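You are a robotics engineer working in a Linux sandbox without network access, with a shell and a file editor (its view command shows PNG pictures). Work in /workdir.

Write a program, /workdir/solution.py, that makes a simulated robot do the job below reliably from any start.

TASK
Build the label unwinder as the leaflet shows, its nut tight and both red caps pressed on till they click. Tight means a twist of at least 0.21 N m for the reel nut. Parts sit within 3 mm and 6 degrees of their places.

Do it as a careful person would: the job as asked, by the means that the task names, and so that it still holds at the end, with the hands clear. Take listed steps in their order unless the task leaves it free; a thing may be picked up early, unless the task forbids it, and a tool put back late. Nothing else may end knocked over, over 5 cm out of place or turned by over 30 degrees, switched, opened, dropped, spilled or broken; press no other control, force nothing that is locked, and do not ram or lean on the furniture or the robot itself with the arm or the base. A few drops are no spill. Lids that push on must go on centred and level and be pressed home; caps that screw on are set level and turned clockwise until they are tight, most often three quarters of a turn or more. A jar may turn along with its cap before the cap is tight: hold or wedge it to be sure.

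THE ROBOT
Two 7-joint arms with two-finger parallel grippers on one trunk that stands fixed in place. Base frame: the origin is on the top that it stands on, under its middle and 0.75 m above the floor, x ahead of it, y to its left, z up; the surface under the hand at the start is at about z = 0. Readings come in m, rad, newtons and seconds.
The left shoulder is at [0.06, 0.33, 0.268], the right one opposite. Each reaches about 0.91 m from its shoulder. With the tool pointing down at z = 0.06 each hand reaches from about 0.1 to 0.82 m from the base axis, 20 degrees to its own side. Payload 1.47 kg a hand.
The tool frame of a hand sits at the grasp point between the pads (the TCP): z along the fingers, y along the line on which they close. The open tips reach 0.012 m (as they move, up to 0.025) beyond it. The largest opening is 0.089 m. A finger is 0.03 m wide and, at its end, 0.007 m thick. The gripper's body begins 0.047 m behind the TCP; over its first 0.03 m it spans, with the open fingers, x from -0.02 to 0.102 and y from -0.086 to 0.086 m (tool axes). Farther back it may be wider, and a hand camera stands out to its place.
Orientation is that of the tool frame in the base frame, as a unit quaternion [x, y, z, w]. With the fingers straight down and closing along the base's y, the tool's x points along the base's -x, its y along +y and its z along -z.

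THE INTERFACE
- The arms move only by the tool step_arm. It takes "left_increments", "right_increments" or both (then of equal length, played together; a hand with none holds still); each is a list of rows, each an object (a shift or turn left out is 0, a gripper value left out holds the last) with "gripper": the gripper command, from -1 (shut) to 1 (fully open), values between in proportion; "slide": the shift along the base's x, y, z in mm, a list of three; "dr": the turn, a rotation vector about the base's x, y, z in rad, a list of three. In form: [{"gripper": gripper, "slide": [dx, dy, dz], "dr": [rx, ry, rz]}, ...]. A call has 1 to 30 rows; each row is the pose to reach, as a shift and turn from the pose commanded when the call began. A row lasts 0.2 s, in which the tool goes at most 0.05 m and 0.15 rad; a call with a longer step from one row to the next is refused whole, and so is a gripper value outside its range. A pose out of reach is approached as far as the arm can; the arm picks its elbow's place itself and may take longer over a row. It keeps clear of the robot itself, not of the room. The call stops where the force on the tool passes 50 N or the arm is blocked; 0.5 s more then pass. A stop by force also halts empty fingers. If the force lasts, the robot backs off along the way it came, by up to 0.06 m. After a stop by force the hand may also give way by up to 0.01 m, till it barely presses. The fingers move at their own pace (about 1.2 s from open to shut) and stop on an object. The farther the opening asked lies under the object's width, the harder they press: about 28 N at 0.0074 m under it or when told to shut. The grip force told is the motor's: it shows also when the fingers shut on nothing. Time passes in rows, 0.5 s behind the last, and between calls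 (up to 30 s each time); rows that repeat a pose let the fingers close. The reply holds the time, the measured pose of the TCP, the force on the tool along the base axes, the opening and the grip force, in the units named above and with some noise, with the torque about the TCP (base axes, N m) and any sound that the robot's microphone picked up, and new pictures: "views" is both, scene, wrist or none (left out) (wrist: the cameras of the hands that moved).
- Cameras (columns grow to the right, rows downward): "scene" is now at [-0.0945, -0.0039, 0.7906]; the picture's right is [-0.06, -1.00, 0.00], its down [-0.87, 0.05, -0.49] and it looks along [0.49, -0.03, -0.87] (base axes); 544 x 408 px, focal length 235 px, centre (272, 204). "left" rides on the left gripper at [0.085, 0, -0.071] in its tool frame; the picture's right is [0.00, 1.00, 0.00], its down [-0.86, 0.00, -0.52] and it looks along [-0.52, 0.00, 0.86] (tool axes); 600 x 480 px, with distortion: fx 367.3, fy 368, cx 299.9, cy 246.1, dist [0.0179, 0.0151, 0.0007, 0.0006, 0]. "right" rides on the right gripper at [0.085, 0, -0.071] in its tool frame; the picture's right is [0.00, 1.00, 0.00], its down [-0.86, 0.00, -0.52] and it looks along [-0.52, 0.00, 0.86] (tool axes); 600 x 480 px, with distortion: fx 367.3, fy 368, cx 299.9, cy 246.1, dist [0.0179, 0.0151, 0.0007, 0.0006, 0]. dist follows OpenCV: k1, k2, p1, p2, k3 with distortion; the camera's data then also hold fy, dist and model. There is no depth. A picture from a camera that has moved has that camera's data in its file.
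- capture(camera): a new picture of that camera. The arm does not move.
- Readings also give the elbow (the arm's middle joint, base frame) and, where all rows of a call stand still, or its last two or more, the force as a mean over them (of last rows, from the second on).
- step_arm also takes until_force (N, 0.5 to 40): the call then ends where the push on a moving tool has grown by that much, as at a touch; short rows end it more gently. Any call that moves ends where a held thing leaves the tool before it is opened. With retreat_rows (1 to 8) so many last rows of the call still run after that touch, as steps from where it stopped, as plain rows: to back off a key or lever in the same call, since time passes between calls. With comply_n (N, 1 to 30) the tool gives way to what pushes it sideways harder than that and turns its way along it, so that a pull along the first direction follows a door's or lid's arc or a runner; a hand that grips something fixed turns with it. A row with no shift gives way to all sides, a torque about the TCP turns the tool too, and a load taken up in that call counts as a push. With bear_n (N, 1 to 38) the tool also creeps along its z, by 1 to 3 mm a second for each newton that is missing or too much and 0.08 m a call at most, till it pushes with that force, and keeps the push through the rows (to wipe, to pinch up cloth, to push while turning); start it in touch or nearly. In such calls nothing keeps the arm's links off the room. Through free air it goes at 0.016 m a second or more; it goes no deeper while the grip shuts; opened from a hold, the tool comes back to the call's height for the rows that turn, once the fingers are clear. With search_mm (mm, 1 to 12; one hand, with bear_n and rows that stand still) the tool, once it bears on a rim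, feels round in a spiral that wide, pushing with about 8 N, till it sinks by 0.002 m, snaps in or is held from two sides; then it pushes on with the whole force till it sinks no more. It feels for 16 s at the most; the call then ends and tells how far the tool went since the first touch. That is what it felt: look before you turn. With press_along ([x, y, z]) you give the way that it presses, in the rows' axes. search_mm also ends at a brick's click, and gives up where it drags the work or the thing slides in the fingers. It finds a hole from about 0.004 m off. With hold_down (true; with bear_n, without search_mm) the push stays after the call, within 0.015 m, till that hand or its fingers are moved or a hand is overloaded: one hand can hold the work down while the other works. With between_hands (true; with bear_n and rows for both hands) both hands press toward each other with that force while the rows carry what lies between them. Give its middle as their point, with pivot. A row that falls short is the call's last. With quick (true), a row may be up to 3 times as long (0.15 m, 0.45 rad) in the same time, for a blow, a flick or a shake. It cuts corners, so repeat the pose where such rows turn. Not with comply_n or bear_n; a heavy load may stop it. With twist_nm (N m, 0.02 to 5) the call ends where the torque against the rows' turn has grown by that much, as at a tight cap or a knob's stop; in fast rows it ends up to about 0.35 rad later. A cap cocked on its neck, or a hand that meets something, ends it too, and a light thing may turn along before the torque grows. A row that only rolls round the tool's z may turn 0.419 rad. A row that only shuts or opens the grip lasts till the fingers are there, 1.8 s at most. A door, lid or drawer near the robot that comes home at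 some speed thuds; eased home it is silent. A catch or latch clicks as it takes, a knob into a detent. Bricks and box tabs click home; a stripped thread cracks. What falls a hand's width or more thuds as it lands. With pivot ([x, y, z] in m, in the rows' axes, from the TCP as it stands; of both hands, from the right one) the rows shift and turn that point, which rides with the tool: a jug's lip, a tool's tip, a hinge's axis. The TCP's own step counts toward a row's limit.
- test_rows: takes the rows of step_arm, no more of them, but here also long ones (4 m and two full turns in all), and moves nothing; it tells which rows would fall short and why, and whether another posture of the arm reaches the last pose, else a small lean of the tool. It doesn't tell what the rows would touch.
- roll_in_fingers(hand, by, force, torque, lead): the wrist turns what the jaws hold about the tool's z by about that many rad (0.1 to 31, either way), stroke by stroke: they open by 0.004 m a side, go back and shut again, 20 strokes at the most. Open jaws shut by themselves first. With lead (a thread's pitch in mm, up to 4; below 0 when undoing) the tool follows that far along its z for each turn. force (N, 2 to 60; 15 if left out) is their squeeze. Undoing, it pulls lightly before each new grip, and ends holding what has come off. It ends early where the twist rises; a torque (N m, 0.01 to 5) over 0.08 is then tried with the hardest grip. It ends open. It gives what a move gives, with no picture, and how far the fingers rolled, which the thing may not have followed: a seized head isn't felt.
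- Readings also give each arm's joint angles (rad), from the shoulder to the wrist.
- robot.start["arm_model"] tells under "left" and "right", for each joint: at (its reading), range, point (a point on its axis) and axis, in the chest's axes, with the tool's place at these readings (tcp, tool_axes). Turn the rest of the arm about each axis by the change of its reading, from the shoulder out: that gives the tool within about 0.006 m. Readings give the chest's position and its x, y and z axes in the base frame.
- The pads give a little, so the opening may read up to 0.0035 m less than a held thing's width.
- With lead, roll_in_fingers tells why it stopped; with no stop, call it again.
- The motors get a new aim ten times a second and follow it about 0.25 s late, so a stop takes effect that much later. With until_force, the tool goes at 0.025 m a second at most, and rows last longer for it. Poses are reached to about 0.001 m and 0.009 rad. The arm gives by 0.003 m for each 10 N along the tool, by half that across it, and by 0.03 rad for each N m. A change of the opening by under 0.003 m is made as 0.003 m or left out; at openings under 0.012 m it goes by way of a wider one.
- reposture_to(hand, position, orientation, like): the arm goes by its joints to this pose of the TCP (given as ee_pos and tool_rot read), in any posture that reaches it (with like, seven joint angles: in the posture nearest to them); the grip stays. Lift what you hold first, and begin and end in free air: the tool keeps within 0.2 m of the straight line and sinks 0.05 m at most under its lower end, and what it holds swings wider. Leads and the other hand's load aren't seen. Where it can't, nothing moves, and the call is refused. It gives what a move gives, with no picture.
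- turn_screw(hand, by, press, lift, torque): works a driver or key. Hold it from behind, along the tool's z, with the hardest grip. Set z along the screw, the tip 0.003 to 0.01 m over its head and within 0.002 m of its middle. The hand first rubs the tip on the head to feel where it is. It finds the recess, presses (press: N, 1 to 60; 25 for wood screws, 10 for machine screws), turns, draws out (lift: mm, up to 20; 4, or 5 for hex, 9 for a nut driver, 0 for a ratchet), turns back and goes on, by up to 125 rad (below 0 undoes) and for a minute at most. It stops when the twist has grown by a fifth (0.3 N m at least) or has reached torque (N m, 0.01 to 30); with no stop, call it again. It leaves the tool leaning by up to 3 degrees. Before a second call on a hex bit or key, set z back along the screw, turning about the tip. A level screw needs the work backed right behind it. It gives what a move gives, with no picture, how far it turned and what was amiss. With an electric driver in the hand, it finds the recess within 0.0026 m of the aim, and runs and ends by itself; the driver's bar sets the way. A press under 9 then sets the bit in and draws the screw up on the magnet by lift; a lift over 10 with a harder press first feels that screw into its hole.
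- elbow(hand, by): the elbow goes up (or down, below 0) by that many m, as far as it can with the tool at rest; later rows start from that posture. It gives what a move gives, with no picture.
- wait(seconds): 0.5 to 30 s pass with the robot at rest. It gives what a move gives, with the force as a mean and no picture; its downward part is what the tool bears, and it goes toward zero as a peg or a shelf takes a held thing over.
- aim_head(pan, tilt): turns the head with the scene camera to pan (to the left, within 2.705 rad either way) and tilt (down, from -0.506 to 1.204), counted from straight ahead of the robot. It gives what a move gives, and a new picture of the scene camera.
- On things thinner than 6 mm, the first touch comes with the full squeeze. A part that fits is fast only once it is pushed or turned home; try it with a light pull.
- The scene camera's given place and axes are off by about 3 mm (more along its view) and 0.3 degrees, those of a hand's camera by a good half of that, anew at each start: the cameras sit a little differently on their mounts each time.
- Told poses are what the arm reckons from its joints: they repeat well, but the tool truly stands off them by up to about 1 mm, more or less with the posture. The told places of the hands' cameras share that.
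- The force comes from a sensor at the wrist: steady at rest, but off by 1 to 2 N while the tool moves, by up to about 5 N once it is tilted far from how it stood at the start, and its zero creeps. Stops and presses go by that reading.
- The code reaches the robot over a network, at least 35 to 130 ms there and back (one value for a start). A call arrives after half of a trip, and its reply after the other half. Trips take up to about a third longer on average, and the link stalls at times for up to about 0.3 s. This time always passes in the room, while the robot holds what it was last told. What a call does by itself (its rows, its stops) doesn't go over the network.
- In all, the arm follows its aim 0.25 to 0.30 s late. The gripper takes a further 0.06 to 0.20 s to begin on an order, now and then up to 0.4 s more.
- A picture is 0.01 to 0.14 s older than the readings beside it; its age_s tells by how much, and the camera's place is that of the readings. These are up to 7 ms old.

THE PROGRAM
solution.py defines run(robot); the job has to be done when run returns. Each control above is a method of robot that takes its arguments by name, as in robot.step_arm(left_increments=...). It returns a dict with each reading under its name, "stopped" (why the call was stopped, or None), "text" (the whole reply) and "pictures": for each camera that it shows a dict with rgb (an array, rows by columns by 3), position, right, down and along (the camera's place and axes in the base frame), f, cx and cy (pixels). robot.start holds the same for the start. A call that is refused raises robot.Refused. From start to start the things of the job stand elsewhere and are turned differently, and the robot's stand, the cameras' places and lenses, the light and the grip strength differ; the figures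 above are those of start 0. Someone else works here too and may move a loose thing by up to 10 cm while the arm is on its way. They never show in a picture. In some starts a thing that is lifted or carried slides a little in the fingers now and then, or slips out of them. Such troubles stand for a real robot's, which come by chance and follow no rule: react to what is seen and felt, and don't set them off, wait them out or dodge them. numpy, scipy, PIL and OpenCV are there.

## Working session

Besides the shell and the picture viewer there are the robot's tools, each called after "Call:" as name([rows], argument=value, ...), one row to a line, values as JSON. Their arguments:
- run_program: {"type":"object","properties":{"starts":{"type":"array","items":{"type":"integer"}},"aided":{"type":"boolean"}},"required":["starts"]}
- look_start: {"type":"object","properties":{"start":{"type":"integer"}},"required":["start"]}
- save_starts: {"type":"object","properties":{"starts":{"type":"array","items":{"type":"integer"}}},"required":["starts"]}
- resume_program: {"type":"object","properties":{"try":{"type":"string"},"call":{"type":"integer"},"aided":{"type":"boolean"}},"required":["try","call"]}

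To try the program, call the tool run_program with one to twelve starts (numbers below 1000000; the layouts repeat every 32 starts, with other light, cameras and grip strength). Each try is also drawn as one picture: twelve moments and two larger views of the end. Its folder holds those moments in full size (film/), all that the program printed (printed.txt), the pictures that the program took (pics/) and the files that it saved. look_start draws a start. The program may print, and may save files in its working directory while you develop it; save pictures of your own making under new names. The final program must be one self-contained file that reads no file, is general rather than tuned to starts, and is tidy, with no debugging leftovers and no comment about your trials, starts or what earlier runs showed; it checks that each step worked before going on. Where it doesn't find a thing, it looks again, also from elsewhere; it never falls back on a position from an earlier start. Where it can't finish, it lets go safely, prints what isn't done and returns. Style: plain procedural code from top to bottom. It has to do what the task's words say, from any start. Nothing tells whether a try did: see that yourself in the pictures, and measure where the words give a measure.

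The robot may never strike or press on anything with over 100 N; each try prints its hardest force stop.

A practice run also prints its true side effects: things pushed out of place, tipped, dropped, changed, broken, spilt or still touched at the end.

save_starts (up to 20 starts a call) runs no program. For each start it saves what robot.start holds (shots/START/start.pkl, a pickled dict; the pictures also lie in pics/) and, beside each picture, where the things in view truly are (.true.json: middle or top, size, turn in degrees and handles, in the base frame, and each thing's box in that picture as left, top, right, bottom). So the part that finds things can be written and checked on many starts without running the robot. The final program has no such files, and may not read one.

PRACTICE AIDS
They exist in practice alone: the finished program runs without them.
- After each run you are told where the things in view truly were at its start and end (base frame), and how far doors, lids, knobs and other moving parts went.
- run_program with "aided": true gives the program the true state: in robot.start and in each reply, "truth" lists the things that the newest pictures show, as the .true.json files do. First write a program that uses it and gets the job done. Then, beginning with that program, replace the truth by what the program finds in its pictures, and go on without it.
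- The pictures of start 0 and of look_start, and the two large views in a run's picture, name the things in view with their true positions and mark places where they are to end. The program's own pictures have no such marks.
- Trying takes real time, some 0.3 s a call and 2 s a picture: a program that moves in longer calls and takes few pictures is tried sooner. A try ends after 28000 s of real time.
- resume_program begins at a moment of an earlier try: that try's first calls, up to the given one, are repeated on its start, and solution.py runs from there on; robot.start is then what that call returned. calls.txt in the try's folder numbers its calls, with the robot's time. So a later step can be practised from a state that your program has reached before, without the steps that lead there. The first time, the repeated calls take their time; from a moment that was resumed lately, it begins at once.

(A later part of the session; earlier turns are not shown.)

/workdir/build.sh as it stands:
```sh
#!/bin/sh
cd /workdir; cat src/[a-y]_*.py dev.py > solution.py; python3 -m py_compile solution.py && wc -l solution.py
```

```bash
cd /workdir && cat src/g_look.py src/h_plan.py
```

```text
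# ---------------------------------------------------------------- looking

CAMERA = np.array([0.085, 0.0, -0.071])
WIDE_VIEW = (0.33, 0.33)
BASE_VIEW = (0.26, 0.4)
CLOSE_VIEW = (0.18, 0.5)
BOARD_PARTS = {"reel board": ("disc", "disc", "roll", "bush"), "guide board": ("cap", "cap", "roller", "roller", "nut")}


def snap(camera):
    return develop(camera, command("capture", camera=camera)["pictures"][camera])


def viewpoints(hand, target, distance, slant, skip=()):
    """Postures from which the hand's camera sees the target, `slant` off the tool's z; each with its cost."""
    options = [(yaw, lean, stretch) for yaw in np.arange(24) * np.pi / 12
               for lean in (0, 0.25, -0.25) for stretch in (1, 1.25, 1.6)]
    frames = np.array([hand_frame(yaw, lean) for yaw, lean, _ in options])
    _, leans, stretches = np.transpose(options)
    sights = frames @ [-np.sin(slant), 0, np.cos(slant)]
    eyes = target - distance * stretches[:, None] * sights
    joints, gaps = postures(hand, eyes - frames @ CAMERA, frames, carried_balls(hand), obstacles(hand))
    costs = 2 * np.abs(leans) + 2.5 * (stretches - 1) + 0.12 * np.abs(joints - joints_of(hand)).max(1)
    around = target + np.vstack([np.zeros(3), 0.008 * heading(np.arange(4) * np.pi / 2)])
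    costs += 3 * hidden(eyes[:, None], around, covers(skip, target, 0.3)).mean(1)
    return joints, sights, np.where(gaps > 0.015, costs, np.inf)


def views(hand, target, view, count, skip=()):
    """Takes pictures of the target from sides that lie well apart."""
    pictures = []
    while len(pictures) < count:
        joints, sights, costs = viewpoints(hand, target, *view, skip)
        for picture in pictures:
            apart = length(sights - unit(target - picture["position"]))
            costs = costs + 4 * np.maximum(0, 1 - apart / (1.5 * np.sin(view[1])))
        goal = next((joints[i] for i in np.argsort(costs)[:20] if np.isfinite(costs[i]) and route(hand, joints[i])), None)
        if goal is None:
            raise Trouble(f"the {hand} hand finds no place to look from")
        travel(hand, goal)
        pictures.append(snap(hand))
    return pictures


def viewer(target, view):
    """The hand that has the better choice of views of the target; it is made ready."""
    choice = {hand: np.sum(viewpoints(hand, target, *view)[2] < 1.2) * (1.5 if hand == state["active"] else 1)
              for hand in HANDS}
    return use(max(choice, key=choice.get))


def use(hand):
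    """Gives the table to this hand; the first time, its camera is measured against the base."""
    park(HANDS[hand == "left"])
    state["active"] = hand
    if hand not in state["mount"]:
        find_base(hand, 0.04)
    return hand


def move_base(place, frame):
    """Notes where the base stands, and with it all that is fitted to it."""
    frame = turn(bearing(frame[:, 0]) * UP)
    base = known("base")[0]
    base.update(place=place * [1, 1, 0], frame=frame)
    for item in state["things"]:
        if "seat" in item:
            item.update(place=point_of(base, item["seat"]), frame=frame)


def find_base(hand, radius):
    """Finds the base within `radius` of its last place, from three sides."""
    base = known("base")[0]
    fitted = [item for item in state["things"] if "seat" in item]
    solids = covers([base] + fitted, base["place"], 0.35)
    for reach in (radius, 0.14, 0.14):
        pictures = views(hand, base["place"] + 0.04 * UP, BASE_VIEW, 3, [base] + fitted)
        rough = rough_fixture("base", pictures, base["place"], reach, solids)
        sightings = [exact_fixture(rough, [picture], solids) for picture in pictures]
        best = max(sightings, key=lambda item: item["support"])
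        move_base(best["place"], best["frame"])
        sightings = [sight_base(picture) for picture in pictures]
        if min(item["support"] for item in sightings) > 0.55 and length(best["place"] - rough["place"]) < 0.02:
            move_base(calibrate(hand, pictures, sightings), best["frame"])
            state["pictures"] += pictures
            return
    raise Trouble("the base is not to be found")


def sight_base(picture, solids=()):
    """The base as this one picture shows it, close to where it is known to stand."""
    base = known("base")[0]
    solids = covers([base], base["place"], 0.35) + list(solids)
    return settle(base, [picture], [0.01, 0.01, 0.003, 0.004, 0.004, 0.05], [0.005, 0.005, 0.003, 0, 0, 0.03], solids)


def inspect(item):
    """Looks at a loose part closely from two sides and notes its pose. Forgets it if it isn't there."""
    pictures = views(viewer(item["place"], CLOSE_VIEW), item["place"], CLOSE_VIEW, 2, [item])
    seen = find_part(item["kind"], pictures, item["place"], 0.03, [item])
    note("inspect", seen)
    item.update(seen, sure=seen["support"] > 0.55)
    if not item["sure"]:
        state["things"] = others([item])
    return item["sure"]


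def spot_part(kind, pictures, middle, radius):
    """Notes one more part of this kind from wide pictures, with a close look where they leave doubt."""
    item = find_part(kind, pictures, middle, radius)
    note("spot", item)
    if item["support"] < 0.42:
        return False
    state["things"].append(item)
    item["sure"] = item["support"] > 0.68 and item["frame"][2, 2] == 1
    return item["support"] > 0.68 or inspect(item)


def survey_board(board):
    """Measures a board and notes the parts on and round it that are still missing."""
    pictures = views(viewer(board["place"], WIDE_VIEW), board["place"], WIDE_VIEW, 2, [board])
    state["pictures"] += pictures
    solids = covers([board], board["place"], 0.35)
    seen = exact_fixture(rough_fixture(board["kind"], pictures, board["place"], 0.04, solids), pictures, solids)
    board.update(place=seen["place"] * [1, 1, 0], frame=turn(bearing(seen["frame"][:, 0]) * UP))
    leaflet = known("leaflet")[0]
    pictures_so_far = state["pictures"]
    seen = rough_fixture("leaflet", pictures_so_far, leaflet["place"], 0.03, TRUNK)
    leaflet.update(exact_fixture(seen, pictures_so_far[1:], body(known("base")[0])))
    if board["kind"] == "guide board" and not known("plate"):
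        plate = thing("plate", point_of(board, PLATE_IN_RACK), board["frame"], sure=True)
        state["things"].append(plate)
    for kind in BOARD_PARTS[board["kind"]]:
        if len(known(kind)) < BOARD_PARTS[board["kind"]].count(kind):
            spot_part(kind, pictures, board["place"], 0.19)


def survey():
    """Finds the leaflet, the base, the boards and the parts."""
    for hand in HANDS:
        park(hand)
    state["pictures"] = [snap("scene")]
    for kind in ("leaflet", "base") + BOARDS:
        item = rough_fixture(kind, state["pictures"], np.array([0.35, -0.02, 0]), 0.42, TRUNK + bodies())
        note("fixture", item)
        state["things"].append(item)
    for kind in BOARDS[::-1]:
        survey_board(known(kind)[0])


def search(kind, near):
    """Looks for a part that has gone astray: round its last place first, then further afield."""
    fixtures = [item["place"] for name in BOARDS + ("base",) for item in known(name)]
    around = [near + 0.2 * heading(angle) for angle in np.arange(6) * np.pi / 3]
    for middle in [near] + sorted(fixtures, key=lambda place: length(place - near)) + around:
        middle = middle * [1, 1, 0]
        try:
            if spot_part(kind, views(viewer(middle, WIDE_VIEW), middle, WIDE_VIEW, 2), middle, 0.19):
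                return
        except Trouble as trouble:
            print(trouble)
    raise Trouble(f"no {kind} is to be found")


# ---------------------------------------------------------------- planning grips and places

# Where the jaws take a part: its width there, the two ends of that stretch along its axis,
# and how far down the axis the fingertips go in a grip from the top.
GRIPS = dict(bush=(0.032, -0.006, 0.006, -0.0035), disc=(0.024, -0.0075, 0.0105, -0.001),
             roll=(0.056, -0.021, 0.021, -0.002), nut=(0.0275, -0.003, 0.008, -0.003),
             roller=(0.020, -0.0275, 0.0275, 0.005), cap=(0.016, -0.008, 0.006, -0.004),
             plate=(0.004, -0.030, 0.030, 0.010))
# The tilt from which a part that is let go falls back onto its foot.
STEADY = dict(bush=0.5, disc=0.3, roll=0.35, nut=0.4, roller=0.1, cap=0.4, plate=0.0)
PALM = 0.047
HOVER = 0.06
RELEASE = 0.012


def in_hand(kind, slant, aside, depth, height):
    """A part between the pads, in the tool's axes. Its top leans towards the camera by `slant`; the point of its
    axis at `height` lies `aside` of the pads' middle and `depth` behind the fingertips."""
    frame = turn([0, np.pi - slant, 0]) @ turn(np.pi / 2 * UP * (kind == "plate"))
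    place = [aside, 0, tip_reach(GRIPS[kind][0]) - depth] - height * frame[:, 2]
    return thing(kind, place, frame, slant=slant)


@functools.cache
def holds(kind, straight):
    """Firm ways to hold a part, in line with the tool or else at a slant, each with its cost."""
    width, low, high, tips = GRIPS[kind]
    asides = (0, -0.004, 0.004, -0.008, 0.008)
    if straight:
        options = [(0, aside, depth, tips) for aside in asides + (-0.011, 0.011) for depth in (0, -0.002, -0.004)]
    else:
        slants = np.radians([20, 35, 45, 55, 65, 75, 90, 110, 135, 160, 180])
        heights = (low + high) / 2 + np.array([0, 0.014] if high > 0.025 else [0])
        options = [(side * slant, aside, depth, height) for side in (1, -1) for slant in slants
                   for aside in asides for depth in (0.003, 0.005, 0.007, 0.011, 0.02) for height in heights]
    found, balls = [], hand_balls(width + 0.004)
    for slant, aside, depth, height in options:
        load = in_hand(kind, slant, aside, depth, height)
        line = load["place"] + np.linspace(low, high, 25)[:, None] * load["frame"][:, 2]
        on_pad = (high - low) * np.mean((np.abs(line[:, 0]) < 0.0135) & (line[:, 2] < tip_reach(width) - 0.001))
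        if on_pad > 0.0045 and np.min(distance_to(balls[:, :3], body(load)) - balls[:, 3]) > 0:
            load["cost"] = 30 * abs(aside) + 80 * max(0, 0.012 - on_pad) + 100 * max(0, 0.007 * (not straight) - depth)
            found.append(load)
    return found


def floors():
    """The flat things that parts rest on, which the fingertips come close to."""
    return [TABLE] + [body(item)[0] for kind in BOARDS + ("base",) for item in known(kind)]


def grips(item, loads):
    """The ways to take a part, as one of these loads, that the hand has room for; each with its cost."""
    kind, width = item["kind"], GRIPS[item["kind"]][0]
    spins = turn(np.outer(np.arange(0, 24, 12 if kind == "plate" else 1) * np.pi / 12, UP))
    if kind in ("bush", "roller"):
        spins = np.concatenate([spins, turn([np.pi, 0, 0]) @ spins])
    frames = item["frame"] @ spins[:, None] @ np.array([load["frame"].T for load in loads])
    fit_for_use = (frames[..., 2, 2] < -np.cos(1.15)) & (np.abs(frames[..., 2, 1]) < 0.45) & (frames[..., 2, 0] > -0.8)
    loads, frames = [loads[i] for i in np.nonzero(fit_for_use)[1]], frames[fit_for_use]
    if not loads:
        return []
    places = item["place"] - apply(frames, np.array([load["place"] for load in loads]))
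    ground, standing = within(floors(), item["place"], 0.15), covers([item], item["place"], 0.25)
    costs = np.array([load["cost"] for load in loads]) + 2 * np.abs(frames[:, 2, 1]) + 0.3 * (1 + frames[:, 2, 2])
    for place, frame in state["failed grips"]:
        costs += 1.5 * (length(places - place) < 0.006) * (length(turn_between(frames, frame)) < 0.5)
    shut = balls_gap(places, frames, hand_balls(width), ground)
    found = []
    for spare in (0.016, 0.009, 0.005):
        balls, some = hand_balls(width + spare), np.flatnonzero(shut > 0.0008)
        low = np.minimum(shut[some], balls_gap(places[some], frames[some], balls, ground))
        gap = np.min([balls_gap(places[some] + offset, frames[some], balls, standing)
                      for offset in (0, -0.02 * frames[some, :, 2], -0.04 * frames[some, :, 2], 0.03 * UP)], 0)
        extra = 2 * ramp(gap, 0.008, 0) ** 2 + 0.4 * ramp(gap, 0.02, 0) + ramp(low, 0.003, 0) + ramp(spare, 0.016, 0) ** 2
        found += [dict(place=places[i], frame=frames[i], load=loads[i], opening=width + spare, cost=costs[i] + more)
                  for i, more, fine in zip(some, extra, (low > 0.0008) & (gap > 0.0005)) if fine]
    return found


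def reachable(hand, options, skip, offsets):
    """Those poses that the arm can take, also when shifted by the offsets; the first offset gives their joints."""
    if not options:
        return []
    places, frames = (np.array([option[key] for option in options]) for key in ("place", "frame"))
    wrist, solids = hand_balls(0.03)[-3:], obstacles(hand, skip)
    joints, gaps = zip(*(postures(hand, places + frames @ own + world, frames, wrist, solids) for own, world in offsets))
    gaps = np.min(gaps, 0)
    extra = ramp(gaps, 0.04, 0) + 0.06 * np.abs(joints[0] - joints_of(hand)).max(1) + 0.4 * (hand != state["active"])
    return sorted((dict(options[i], hand=hand, joints=joints[0][i], cost=options[i]["cost"] + extra[i])
                   for i in np.flatnonzero(gaps > 0.008)), key=lambda option: option["cost"])


def reachable_grips(hand, item, options):
    options = sorted(options, key=lambda option: option["cost"])[:500]
    return reachable(hand, options, [item], [(-HOVER * UP, 0), (0 * UP, 0), (0 * UP, HOVER * UP)])


def upright(load, yaw):
    """The tool's frame that holds its load upright, turned to yaw."""
    return turn(np.multiply.outer(yaw, UP)) @ load["frame"].T


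def release_height(load, seat):
    """How high a part's middle is when it is let go: on its seat, unless the spindle would meet the palm first."""
    over_spindle = np.array_equal(seat[:2], SPINDLE[:2])
    return max(seat[2], over_spindle * (SPINDLE[2] + 0.003 - PALM - load["place"][2]))


def entry_of(seat):
    """The top of the spindle, pin or slot that belongs to a seat."""
    return min([SPINDLE, SLOT, *PINS], key=lambda top: length((top - seat)[:2]))


def fittings(hand, load, seat):
    """The ways in which this hand can put its load on the seat, with the joints for a look beforehand."""
    kind, base = load["kind"], known("base")[0]
    yaws = bearing(base["frame"][:, 0]) + np.arange(0, 24, 12 if kind == "plate" else 1) * np.pi / 12
    frames = upright(load, yaws)
    height = release_height(load, seat)
    places = point_of(base, seat * [1, 1, 0] + height * UP) - frames @ load["place"]
    gaps = balls_gap(places, frames, hand_balls(GRIPS[kind][0] + RELEASE), bodies())
    behind = np.minimum(frames[:, :, 0] @ (base["place"] - point_of(base, seat)), 0)
    options = [dict(place=place, frame=frame, yaw=yaw, cost=ramp(gap, 0.01, 0) - 8 * lack)
               for place, frame, yaw, gap, lack in zip(places, frames, yaws, gaps, behind) if gap > 0.0015]
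    rise = entry_of(seat)[2] + depth_below(kind, np.eye(3)) - height
    back = np.array([0.012 - SHAPES[kind][0]["half"][:2].max() * (1.3 if kind == "disc" else 1), 0, 0])
    return reachable(hand, options, [], [(back, (rise + 0.04) * UP), (0 * UP, rise * UP), (0 * UP, 0)])


def free_spots(kind, skip):
    """Level places on the table and the boards with nothing near, each with its distance from things."""
    base, scene = known("base")[0], state["pictures"][0]
    spots = np.array([[x, y, 0] for x in np.arange(0.1, 0.7, 0.025) for y in np.arange(-0.55, 0.45, 0.025)])
    radius = length(skin(kind)[:, :2]).max()
    slabs = [dict(solid, half=solid["half"] + UP) for solid in floors()[1:3]]
    edge = distance_to(spots, slabs)
    ground = sample(cv2.blur(likeness(scene, "table") * scene["clear"], (9, 9)), project(scene, spots)[0])
    close = distance_to(spots, slabs + body(base)) < 0.15
    spots[edge < 0, 2] = BOARD_TOP
    room = distance_to(spots + 0.012 * UP, covers(skip, base["place"], 1) + walls())
    fine = (np.abs(edge) > radius + 0.012) & ((edge < 0) | (ground > 0.6)) & close & (room > radius + 0.03)
    return spots[fine], np.minimum(room, np.where(edge > 0, edge + 0.03, 1))[fine]


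def stances(load):
    """Leans of the hand at which it can leave its load on a flat top, standing or else lying; cheapest first."""
    kind, found = load["kind"], []
    balls = np.vstack([hand_balls(GRIPS[kind][0]), hand_balls(GRIPS[kind][0] + RELEASE)])
    slant = np.arctan2(load["frame"][0, 2], -load["frame"][2, 2])
    for lean in np.append(np.radians(np.arange(-50, 70, 5)), np.clip(slant, -0.87, 1.15)):
        frame, tilt = hand_frame(0.0, lean), abs(wrap(slant - lean))
        height = depth_below(kind, frame @ load["frame"]) - frame[2] @ load["place"]
        drop = max(0, 0.0015 - np.min(height + balls[:, :3] @ frame[2] - balls[:, 3]))
        if tilt <= STEADY[kind]:
            cost = (tilt / max(STEADY[kind], 0.01)) ** 2
        elif abs(tilt - np.pi / 2) < 0.35 and kind not in ("bush", "disc"):
            cost = 5 + 4 * abs(tilt - np.pi / 2)
        else:
            continue
        if drop < 0.003:
            found.append(dict(lean=lean, height=height + drop, drop=drop, cost=cost + 300 * drop + 0.6 * lean ** 2))
    return sorted(found, key=lambda stance: stance["cost"])


def resting_places(hand, load, seat, skip=()):
    """Where this hand can set its load down so that a hand that serves the seat can take it from above."""
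    kind = load["kind"]
    spots, room = free_spots(kind, skip)
    straight = holds(kind, True)[0]
    served = np.zeros(len(spots), bool)
    for taker in HANDS:
        if fittings(taker, straight, seat):
            for yaw in (0.0, np.pi):
                frames = np.tile(hand_frame(yaw), (len(spots), 1, 1))
                served |= np.all([postures(taker, spots + height * UP, frames, hand_balls(0.05)[-6:],
                                           obstacles(taker, skip))[1] > 0.015 for height in (0.03, 0.13)], 0)
    costs = 8 * np.maximum(0, 0.09 - room) + length(spots - pose_of(hand)[0]) + 10 * ~served
    order = np.argsort(costs)[:60]
    balls = hand_balls(GRIPS[kind][0] + RELEASE)
    for stance in stances(load)[:12:2]:
        frames = np.repeat([hand_frame(yaw, stance["lean"]) for yaw in np.arange(12) * np.pi / 6], len(order), 0)
        places = np.tile(spots[order], (12, 1)) - (frames @ load["place"]) * [1, 1, 0] + stance["height"] * UP
        gaps = balls_gap(places, frames, balls, covers(skip, known("base")[0]["place"], 1))
        gaps[balls_gap(places, frames, balls, floors()) < 0.001] = 0
        options = [dict(stance, place=place, frame=frame, cost=stance["cost"] + cost + ramp(gap, 0.03, 0))
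                   for place, frame, cost, gap in zip(places, frames, np.tile(costs[order], 12), gaps) if gap > 0.008]
        options = reachable(hand, options, skip, [(0 * UP, 0.05 * UP), (0 * UP, 0), (-HOVER * UP, 0)])
        if options:
            return options
    return []


def plan_grip(item, seat):
    """The best way to take a part: straight, by a hand that can fit it, or else so as to set it down afresh."""
    kind = item["kind"]
    straight = grips(item, holds(kind, True))
    direct = [grip for hand in HANDS if fittings(hand, holds(kind, True)[0], seat)
              for grip in reachable_grips(hand, item, straight)[:30]]
    for grip in sorted(direct, key=lambda grip: grip["cost"]):
        if grip["cost"] < 3.2 and fittings(grip["hand"], grip["load"], seat):
            return dict(grip, direct=True)
    loads = [dict(load, cost=load["cost"] + stance["cost"]) for load in holds(kind, True) + holds(kind, False)
             for stance in stances(load)[:1]]
    options = grips(item, loads)
    options = [grip for hand in HANDS for grip in reachable_grips(hand, item, options)[:8]]
    for grip in sorted(options, key=lambda grip: grip["cost"]):
        if resting_places(grip["hand"], grip["load"], seat, [item]):
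            return dict(grip, direct=False, cost=grip["cost"] + 3)
    return None
```

```bash
cd /workdir && cat src/i_work.py
```

```text
# ---------------------------------------------------------------- taking and setting down

def holding(hand):
    load = state["load"][hand]
    return load is not None and abs(opening_of(hand) - GRIPS[load["kind"]][0] + 0.001) < 0.0035


def in_world(hand):
    """The held part in the base frame."""
    load, (tcp, frame) = state["load"][hand], pose_of(hand)
    return thing(load["kind"], tcp + frame @ load["place"], frame @ load["frame"])


def measure_load(hand, picture):
    """Sees how the part really sits between the fingers."""
    if not holding(hand):
        raise Trouble(f"the {state['load'][hand]['kind']} has left the fingers")
    load, (tcp, frame) = state["load"][hand], picture["tool"]
    half, tip = GRIPS[load["kind"]][0] / 2, tip_reach(opening_of(hand))
    fingers = [box([-0.015, low, tip - 0.06], [0.015, low + 0.01, tip]) for low in (half, -half - 0.01)]
    own = dict(picture, position=(picture["position"] - tcp) @ frame, axes=frame.T @ picture["axes"],
               clear=np.pad(np.ones(np.subtract(picture["clear"].shape, 8), np.float32), 4))
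    seen = settle(load, [own], [0.004, 0.0007, 0.0012, 0.005, 0.06, 0.005], [0.004, 0.0005, 0.003, 0, 0.1, 0], fingers)
    note("load", seen, load)
    load.update(seen)


def let_go(hand):
    """Opens the fingers a little; the part is noted where it was left."""
    item = in_world(hand)
    set_opening(hand, GRIPS[item["kind"]][0] + RELEASE)
    state["load"][hand] = None
    state["things"].append(item)
    return item


def pick_up(item, grip):
    """Takes a part as planned, after a last look at it from right above."""
    hand, frame, kind = use(grip["hand"]), grip["frame"], item["kind"]
    travel(hand, grip["joints"])
    set_opening(hand, grip["opening"])
    seen = settle(item, [snap(hand)], [0.005, 0.005, 0.001, 0.03, 0.03, 0.05], [0.004, 0.004, 0.001, 0, 0, 0.05],
                  covers([item], item["place"], 0.2) + within(floors(), item["place"], 0.1))
    note("hover", seen, item)
    if seen["support"] < (0.3 if kind == "plate" else 0.5) or length(seen["place"] - item["place"]) > 0.006:
        item["sure"] = False
        raise Trouble(f"the {kind} is not where it was")
    place = grip["place"] + seen["place"] - item["place"]
    for back in (0.02, 0):
        reply = glide(hand, place - back * frame[:, 2], frame, until_force=3, rest=1)
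        if reply["stopped"]:
            break
    if length(pose_of(hand)[0] - place) < 0.0025:
        play(hand, [dict(gripper=-1)])
        tcp, facing = pose_of(hand)
        state["load"][hand] = dict(grip["load"], place=grip["load"]["place"] + (place - tcp) @ facing * [1, 0, 1])
    note("grip", hand, pose_of(hand)[0] - place, opening_of(hand), reply["stopped"])
    if not holding(hand):
        state["load"][hand], item["sure"] = None, False
        state["failed grips"].append((grip["place"], frame))
        set_opening(hand, grip["opening"])
        glide(hand, place - HOVER * frame[:, 2], frame)
        raise Trouble(f"the fingers did not get round the {kind}")
    state["things"] = others([item])
    shift(hand, 0.025 * UP, step=0.008)
    shift(hand, (HOVER - 0.025) * UP, rest=1)
    measure_load(hand, snap(hand))
    return hand


def set_down(hand, seat):
    """Leaves the held part on a free spot, on its foot if that can be done."""
    options = resting_places(hand, state["load"][hand], seat)
    rest = next((option for option in options[:20] if route(hand, option["joints"])), None)
    if rest is None:
        raise Trouble(f"there is no place to set the {state['load'][hand]['kind']} down")
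    note("set down", rest["place"], np.degrees(rest["lean"]), rest["drop"], rest["cost"])
    travel(hand, rest["joints"])
    glide(hand, rest["place"] + 0.012 * UP, rest["frame"])
    glide(hand, rest["place"] - 0.001 * UP, rest["frame"], until_force=2, step=0.002)
    if not holding(hand):
        raise Trouble(f"the {state['load'][hand]['kind']} has left the fingers")
    item = let_go(hand)
    shift(hand, -HOVER * rest["frame"][:, 2], step=0.012)
    item["sure"] = False


def take(kind, seat):
    """Gets a part of this kind into a hand that can fit it, setting it down and gripping it anew if need be."""
    for _ in range(5):
        for item in [item for item in known(kind) if "seat" not in item]:
            if not item["sure"] and not inspect(item):
                state["last seen"][kind] = item["place"]
        loose = [item for item in known(kind) if "seat" not in item]
        if not loose:
            search(kind, state["last seen"].get(kind, known("base")[0]["place"]))
            continue
        plans = [(item, grip) for item in loose for grip in [plan_grip(item, seat)] if grip]
        if not plans:
            raise Trouble(f"there is no way to take the {kind}")
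        item, grip = min(plans, key=lambda plan: plan[1]["cost"])
        note("plan", item, grip["hand"], grip["direct"], np.degrees(grip["load"]["slant"]), grip["load"]["place"], grip["opening"], grip["cost"])
        hand = pick_up(item, grip)
        if grip["direct"]:
            return hand
        set_down(hand, seat)
    raise Trouble(f"the {kind} does not come to stand upright")


# ---------------------------------------------------------------- fitting

def heard(reply, sound):
    return sound in str(reply.get("heard", ""))


def line_up(hand, seat):
    """Brings the held part just over the spindle, pin or slot, by one picture of both. Gives the base as seen."""
    load = state["load"][hand]
    plan = next((plan for plan in fittings(hand, load, seat) if route(hand, plan["joints"])), None)
    if plan is None:
        raise Trouble(f"the {hand} hand cannot bring the {load['kind']} to its place")
    travel(hand, plan["joints"])
    picture = snap(hand)
    measure_load(hand, picture)
    base = sight_base(picture, body(in_world(hand)))
    note("base", base, known("base")[0])
    if base["support"] < 0.5:
        find_base(hand, 0.14)
        raise Trouble("the base is not where it was")
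    frame = upright(load, plan["yaw"] + wrap(bearing(base["frame"][:, 0]) - bearing(known("base")[0]["frame"][:, 0])))
    move_base(base["place"], base["frame"])
    place = point_of(base, entry_of(seat)) + depth_below(load["kind"], np.eye(3)) * UP - frame @ load["place"]
    for above in (0.015, 0.003, 0.003):
        glide(hand, place + above * UP, frame, rest=1)
    note("over", pose_of(hand)[0] - place)
    return base, place, frame


def slide_on(hand, seat):
    """Lowers the held part onto its spindle or pin or into the slot, as far as the hand can go with it."""
    base, entry, frame = line_up(hand, seat)
    load = state["load"][hand]
    depth = entry_of(seat)[2] + depth_below(load["kind"], np.eye(3)) - release_height(load, seat)
    for _ in range(4):
        reply = glide(hand, entry - (depth + 0.001) * UP, frame, until_force=3, step=0.004)
        sunk = (entry - pose_of(hand)[0])[2]
        note("sunk", sunk, depth, pose_of(hand)[0] - entry, state["reading"][hand + "_force"], reply["stopped"])
        if sunk > depth - 0.002:
            return
        if sunk < 0.003:
            break
        reply = play(hand, [{}] * 5, bear_n=4, comply_n=1, press_along=[0, 0, -1])
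        note("ease", pose_of(hand)[0] - entry, state["reading"][hand + "_force"], reply["stopped"])
        entry = pose_of(hand)[0] * [1, 1, 0] + entry[2] * UP
    shift(hand, (sunk + 0.015) * UP, step=0.01)
    raise Trouble(f"the {load['kind']} did not go on")


def withdraw(hand):
    shift(hand, (0.165 - pose_of(hand)[0][2]) * UP, step=0.02, rest=1)


def confirm(hand, item, seat):
    """Checks by a picture from above that the part has come to its seat."""
    picture = snap(hand)
    state["things"] = others([item])
    base = known("base")[0]
    item.update(place=point_of(base, seat), frame=base["frame"])
    base = sight_base(picture, body(item))
    seen = settle(dict(item, place=point_of(base, seat)), [picture], [0.002, 0.002, 0.004, 0.03, 0.03, 0.03],
                  [0.001, 0.001, 0.004, 0, 0, 0], covers([], item["place"], 0.2))
    miss = (seen["place"] - base["place"]) @ base["frame"] - seat
    note("confirm", seen["support"], base["support"], miss)
    state["things"].append(item)
    if seen["support"] < 0.3 or length(miss) > 0.003:
        item["sure"] = False
        raise Trouble(f"the {item['kind']} is not on its seat")
    item["seat"] = seat
    move_base(base["place"], base["frame"])


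def tighten(hand, seat):
    """Screws the nut down from the start of the thread until the twist is well above what tight asks for."""
    start = pose_of(hand)[0][2]
    for turns in (4, 3, 1.5):
        reply = command("roll_in_fingers", hand=hand, by=2 * np.pi * turns, force=20, torque=0.32, lead=1.25)
        note("roll", pose_of(hand)[0][2] - start, reply["fingers rolled"], reply["stopped"], reply.get("heard"))
        if reply["stopped"]:
            break
    if "torque asked" not in str(reply["stopped"]):
        raise Trouble("the nut does not get tight")


def press_cap(hand, cap):
    """Presses the cap home with the shut fingertips; True once it has clicked."""
    shift(hand, (cap["place"][2] + 0.013 + tip_reach(0) - pose_of(hand)[0][2]) * UP, step=0.01)
    play(hand, [dict(gripper=-1)])
    tcp, frame = pose_of(hand)
    glide(hand, cap["place"] + (0.012 + tip_reach(0)) * UP, frame)
    replies = [shift(hand, -0.01 * UP, until_force=3, step=0.002)]
    for force in (15, 26, 38):
        if not any(heard(reply, "snap") for reply in replies):
            replies.append(play(hand, [{}] * 8, bear_n=force))
            note("press", force, pose_of(hand)[0], replies[-1].get(hand + "_mean force"), replies[-1].get("heard"))
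    shift(hand, 0.015 * UP, step=0.005)
    return any(heard(reply, "snap") for reply in replies)


def fit_part(hand, kind, seat):
    """Puts the held part in its place and makes it fast."""
    slide_on(hand, seat + dict(nut=0.007, cap=0.002).get(kind, 0) * UP)
    item = let_go(hand)
    if kind == "nut":
        tighten(hand, seat)
    if kind == "cap" and not press_cap(hand, item):
        print("no click")
    withdraw(hand)
    confirm(hand, item, seat)


def recover():
    """After a mishap: notes a part that has slipped out of a hand as astray."""
    for hand in HANDS:
        if state["load"][hand] and not holding(hand):
            state["last seen"][state["load"][hand]["kind"]] = in_world(hand)["place"]
            state["load"][hand] = None


# ---------------------------------------------------------------- the job

STEPS = ([(kind, np.append(SPINDLE[:2], height)) for kind, height in
          (("bush", 0.022), ("disc", 0.0385), ("roll", 0.052), ("disc", 0.0835), ("nut", 0.102))]
         + [(kind, np.append(pin[:2], height)) for kind, height in (("roller", 0.0435), ("cap", 0.080)) for pin in PINS]
         + [("plate", np.append(SLOT[:2], 0.046))])


def do_step(kind, seat):
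    for _ in range(6):
        try:
            hand = next((hand for hand in HANDS if state["load"][hand]), None) or take(kind, seat)
            fit_part(hand, kind, seat)
            return
        except Trouble as trouble:
            print(f"Trying again: {trouble}.")
            recover()
    raise Trouble(f"the {kind} could not be fitted")


def run(robot):
    state.update({"robot": robot, "reading": robot.start, "arm_model": robot.start["arm_model"],
                  "chest": np.array(robot.start["chest position"]), "things": [], "load": dict.fromkeys(HANDS),
                  "mount": {}, "table colour": {}, "active": "right", "failed grips": [], "last seen": {}})
    done = 0
    try:
        survey()
        for kind, seat in STEPS:
            do_step(kind, seat)
            done += 1
        print("The unwinder is built.")
    except Trouble as trouble:
        print(f"Stopped: {trouble}. Not fitted: {', '.join(kind for kind, _ in STEPS[done:])}.")
```

```bash
cd /workdir && ./build.sh && ls runs | tail -5
```

```text
1549 solution.py
009_start95
010_start1
011_start1
012_start1
013_start1
```

Call:
run_program(starts=[1])

```text
start 1: the program ran to its end; ended at 263 s after 159 calls; force stops 0; side effects: none; picture: runs/014_start1/film.png
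truly, at the start (base frame, m): unwinder base middle [0.32, -0.125, 0.054], turned 179.0 degrees; reel disc middle [0.136, 0.165, 0.019], turned -40.0 degrees; reel disc middle [0.229, 0.088, 0.019], turned -40.0 degrees; pickup label roll middle [0.074, 0.089, 0.029], turned -40.0 degrees; brass bush middle [0.115, -0.049, 0.006], turned 153.0 degrees; guide roller middle [0.506, -0.181, 0.036], turned -167.0 degrees; guide roller middle [0.579, -0.179, 0.036], turned -46.0 degrees; peel plate middle [0.628, -0.236, 0.038], turned -32.0 degrees; reel nut middle [0.618, -0.305, 0.016], turned -71.0 degrees; pin cap middle [0.611, -0.215, 0.016], turned 2.0 degrees; pin cap middle [0.499, -0.283, 0.016], turned 163.0 degrees; unwinder leaflet middle [0.495, 0.094, 0.133], turned -41.0 degrees; guide board middle [0.556, -0.238, 0.012], turned -32.0 degrees
truly, at the end (base frame, m): unwinder base middle [0.32, -0.125, 0.054], turned 179.0 degrees; reel disc middle [0.37, -0.126, 0.084], turned 50.0 degrees; reel disc middle [0.37, -0.126, 0.039], turned -86.0 degrees; guide roller middle [0.506, -0.181, 0.036], turned -167.0 degrees; guide roller middle [0.579, -0.179, 0.036], turned -46.0 degrees; peel plate middle [0.628, -0.236, 0.038], turned -32.0 degrees; reel nut middle [0.525, -0.375, 0.008], turned -87.0 degrees; pin cap middle [0.611, -0.215, 0.016], turned 2.0 degrees; pin cap middle [0.499, -0.283, 0.016], turned 163.0 degrees; guide board middle [0.556, -0.238, 0.012], turned -32.0 degrees; unwinder leaflet middle [0.495, 0.094, 0.133], turned -41.0 degrees
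truly, parts that move: right window handle turns from 0 (shut) to 90 (open) degrees: 0 at the start, 0 to 0 on the way, 0 at the end
Trying again: the roll is not where it was.
Trying again: there is no way to take the nut.
Trying again: there is no way to take the nut.
Trying again: there is no way to take the nut.
Trying again: there is no way to take the nut.
Trying again: there is no way to take the nut.
Trying again: there is no way to take the nut.
Stopped: the nut could not be fitted. Not fitted: nut, roller, roller, cap, cap, plate.
```

```bash
cd /workdir && cat runs/014_start1/notes.txt; ls runs/014_start1 runs/014_start1/pics | head -60
```

```text
3 fixture leaflet [426.  20.   0.] ax[0.0, 0.0, 1.0] s=2.39
3 fixture base [ 318. -124.    0.] ax[0.0, 0.0, 1.0] s=1.27
3 fixture reel board [158.  96.   0.] ax[0.0, 0.0, 1.0] s=1.35
3 fixture guide board [ 550. -236.    0.] ax[0.0, 0.0, 1.0] s=1.14
14 spot cap [ 498.1 -282.1   16. ] ax[0.0, 0.0, 1.0] s=0.90
14 spot cap [ 610.8 -214.7   16. ] ax[0.0, 0.0, 1.0] s=0.86
14 spot roller [ 578.2 -178.4   35.5] ax[0.0, 0.0, 1.0] s=0.85
14 spot roller [ 505.8 -180.2   35.5] ax[0.0, 0.0, 1.0] s=0.83
14 spot nut [ 617.6 -305.5   16. ] ax[0.0, 0.0, 1.0] s=0.88
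18 spot disc [227.9  87.4  18.5] ax[0.0, 0.0, 1.0] s=0.82
18 spot disc [135.8 164.5  18.5] ax[0.0, 0.0, 1.0] s=0.85
18 spot roll [71.2 88.5 28.1] ax[0.05, 0.03, 1.0] s=0.80
18 spot bush [113.1 -50.6   6. ] ax[0.0, 0.0, 1.0] s=0.91
18 plan bush [113.1 -50.6   6. ] ax[0.0, 0.0, 1.0] s=0.91 right True 0 [-8.   0.  21.2] 0.048 1.106
21 hover bush s=0.90 d=[1.2 0.7 0. ] rot=[ 0.1  0.3 -0. ]
24 grip right [-0.5 -0.4 -0.2] 0.032 None
27 load bush s=0.81 d=[ 0.3 -0.2 -1. ] rot=[-0.  -0.2 -0. ]
29 load bush s=0.90 d=[-0.1  0.5  0.6] rot=[ 0.   0.2 -0. ]
29 base base s=0.82 d=[-0.4 -0.1 -0. ] rot=[ 0.   0.1 -0. ]
32 over [0.  0.3 2.5]
33 sunk 0.07158 0.07058 [ -0.3  -0.2 -71.6] [0.5, 0.6, -0.7] None
36 confirm 0.9145 0.7917 [-0.1 -0.5  0.1]
36 plan disc [227.9  87.4  18.5] ax[0.0, 0.0, 1.0] s=0.82 right True 0 [ 0.  0. 24.] 0.04 0.1936
39 hover disc s=0.78 d=[ 0.4 -0.2  0.3] rot=[-0.1  0.1  0. ]
42 grip right [ 0.1 -0.2 -0.7] 0.024 None
45 load disc s=0.71 d=[ 0.3 -0.1 -0. ] rot=[-0.2  0.  -0. ]
47 load disc s=0.71 d=[-0.8  0.4  0.6] rot=[-0.1  0.4  0. ]
47 base base s=0.76 d=[-0.4  0.3  0. ] rot=[-0.   0.2  0.1]
50 over [-0.3  0.5  2.9]
51 sunk 0.01429 0.07832 [  0.4   1.  -14.3] [-0.1, 0.1, -0.2] stopped in row 7 (right hand): the force on the tool changed by as muc
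52 ease [  0.2   0.8 -17. ] [-1.1, 0.7, 4.1] None
53 sunk 0.01729 0.07832 [ -0.1   0.  -17.3] [0.2, 0.2, -0.2] stopped in row 2 (right hand): the force on the tool changed by as muc
54 ease [  0.   -0.2 -25.2] [0.2, 0.1, -0.2] None
55 sunk 0.07949 0.07832 [  0.1   0.1 -79.5] [0.5, -0.1, -0.1] None
58 confirm 0.7962 0.8058 [-0.3 -0.1  0.2]
69 inspect roll [73.7 88.5 29. ] ax[0.0, 0.0, 1.0] s=0.81
69 plan roll [73.7 88.5 29. ] ax[0.0, 0.0, 1.0] s=0.81 left False -35 [ 0.  0. 11.] 0.072 3.445
73 hover roll s=0.10 d=[-2.2  1.1 -0. ] rot=[-0.7 -0.1 -0. ]
73 Trying again: the roll is not where it was.
77 inspect roll [89.4 58.2 42.6] ax[-0.63, -0.77, 0.05] s=0.19
82 spot roll [137.4  58.3  29. ] ax[0.0, 0.0, 1.0] s=0.78
82 plan roll [137.4  58.3  29. ] ax[0.0, 0.0, 1.0] s=0.78 left True 0 [ 0.  0. 20.] 0.072 0.1781
86 hover roll s=0.88 d=[-0.3  0.1 -0.1] rot=[ 0.6 -0.5  0. ]
89 grip left [-0.4  0.6  0. ] 0.0555 None
92 load roll s=0.80 d=[ 0.3  0.3 -0.4] rot=[ 0.1 -0.7  0. ]
94 load roll s=0.77 d=[ 0.3  0.3 -0.4] rot=[0.1 0.1 0. ]
94 base base s=0.83 d=[-0.1  0.3  0.2] rot=[-0.  0.  0.]
97 over [0.3 0.5 2.9]
98 sunk 0.07651 0.077 [ -0.1  -0.3 -76.5] [0.7, -0.4, 0.4] stopped in row 21 (left hand): the force on the tool changed by as muc
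101 confirm 0.8554 0.7984 [-0.1  0.5  0.6]
101 plan disc [135.8 164.5  18.5] ax[0.0, 0.0, 1.0] s=0.85 left False -20 [ 4.5  0.  21.4] 0.04 3.735
104 hover disc s=0.90 d=[ 0.2 -0.4  0. ] rot=[-0.1 -0.1 -0. ]
107 grip left [-0.  -0.9 -0.4] 0.0225 None
110 load disc s=0.74 d=[ 0.4  0.1 -0.3] rot=[ 0.1  0.2 -0. ]
110 set down [203.   98.4  39.8] -20 0 0.2201
119 inspect disc [199.6  99.8  18.5] ax[0.0, 0.0, 1.0] s=0.82
119 plan disc [199.6  99.8  18.5] ax[0.0, 0.0, 1.0] s=0.82 left True 0 [ 0.  0. 24.] 0.04 0.5563
122 hover disc s=0.84 d=[0.1 0.3 0.2] rot=[-0.1  0.   0. ]
125 grip left [-0.1  0.1 -0. ] 0.0225 None
128 load disc s=0.79 d=[ 0.2  0.6 -0. ] rot=[-0.1  0.4  0. ]
130 load disc s=0.71 d=[-0.1 -0.1  0. ] rot=[ 0.  -0.1 -0. ]
130 base base s=0.77 d=[ 0.2  0.2 -0.2] rot=[-0. -0.  0.]
133 over [ 0.4 -0.3  3.4]
134 sunk 0.03448 0.035 [ -0.   -0.7 -34.5] [0.2, -0.3, 0.8] stopped in row 10 (left hand): the force on the tool changed by as muc
137 confirm 0.8214 0.7998 [-0.2  0.5  0.3]
137 plan nut [ 617.6 -305.5   16. ] ax[0.0, 0.0, 1.0] s=0.88 right False -20 [ 8.9  0.  22.2] 0.0435 4.494
142 hover nut s=0.90 d=[-0.1 -0.  -0.2] rot=[-0.   0.2 -0. ]
145 grip right [ 0.4 -0.  -0.4] 0.0272 None
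148 load nut s=0.76 d=[-0.5  0.1  0.4] rot=[-0.  -0.1  0. ]
148 set down [ 525.2 -374.8   31.8] -19.93 0 0.2706
159 inspect nut [ 525.1 -373.3    8. ] ax[0.0, 0.0, 1.0] s=0.91
159 Trying again: there is no way to take the nut.
159 Trying again: there is no way to take the nut.
159 Trying again: there is no way to take the nut.
159 Trying again: there is no way to take the nut.
159 Trying again: there is no way to take the nut.
159 Trying again: there is no way to take the nut.
159 Stopped: the nut could not be fitted. Not fitted: nut, roller, roller, cap, cap, plate.
real 406s cpu 46s
runs/014_start1:
calls.txt
film
film.png
log.pkl
notes.txt
pics
printed.txt
solution.py
states.pkl

runs/014_start1/pics:
000_left.json
000_left.png
000_right.json
000_right.png
000_scene.json
000_scene.png
003_scene.json
003_scene.png
005_right.json
005_right.png
008_right.json
008_right.png
010_right.json
010_right.png
013_right.json
013_right.png
017_right.json
017_right.png
020_right.json
020_right.png
022_right.json
022_right.png
026_right.json
026_right.png
033_right.json
033_right.png
036_right.json
036_right.png
044_right.json
044_right.png
048_right.json
048_right.png
055_right.json
055_right.png
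058_right.json
058_right.png
071_right.json
071_right.png
075_left.json
075_left.png
078_left.json
078_left.png
080_left.json
080_left.png
083_left.json
083_left.png
085_left.json
085_left.png
```

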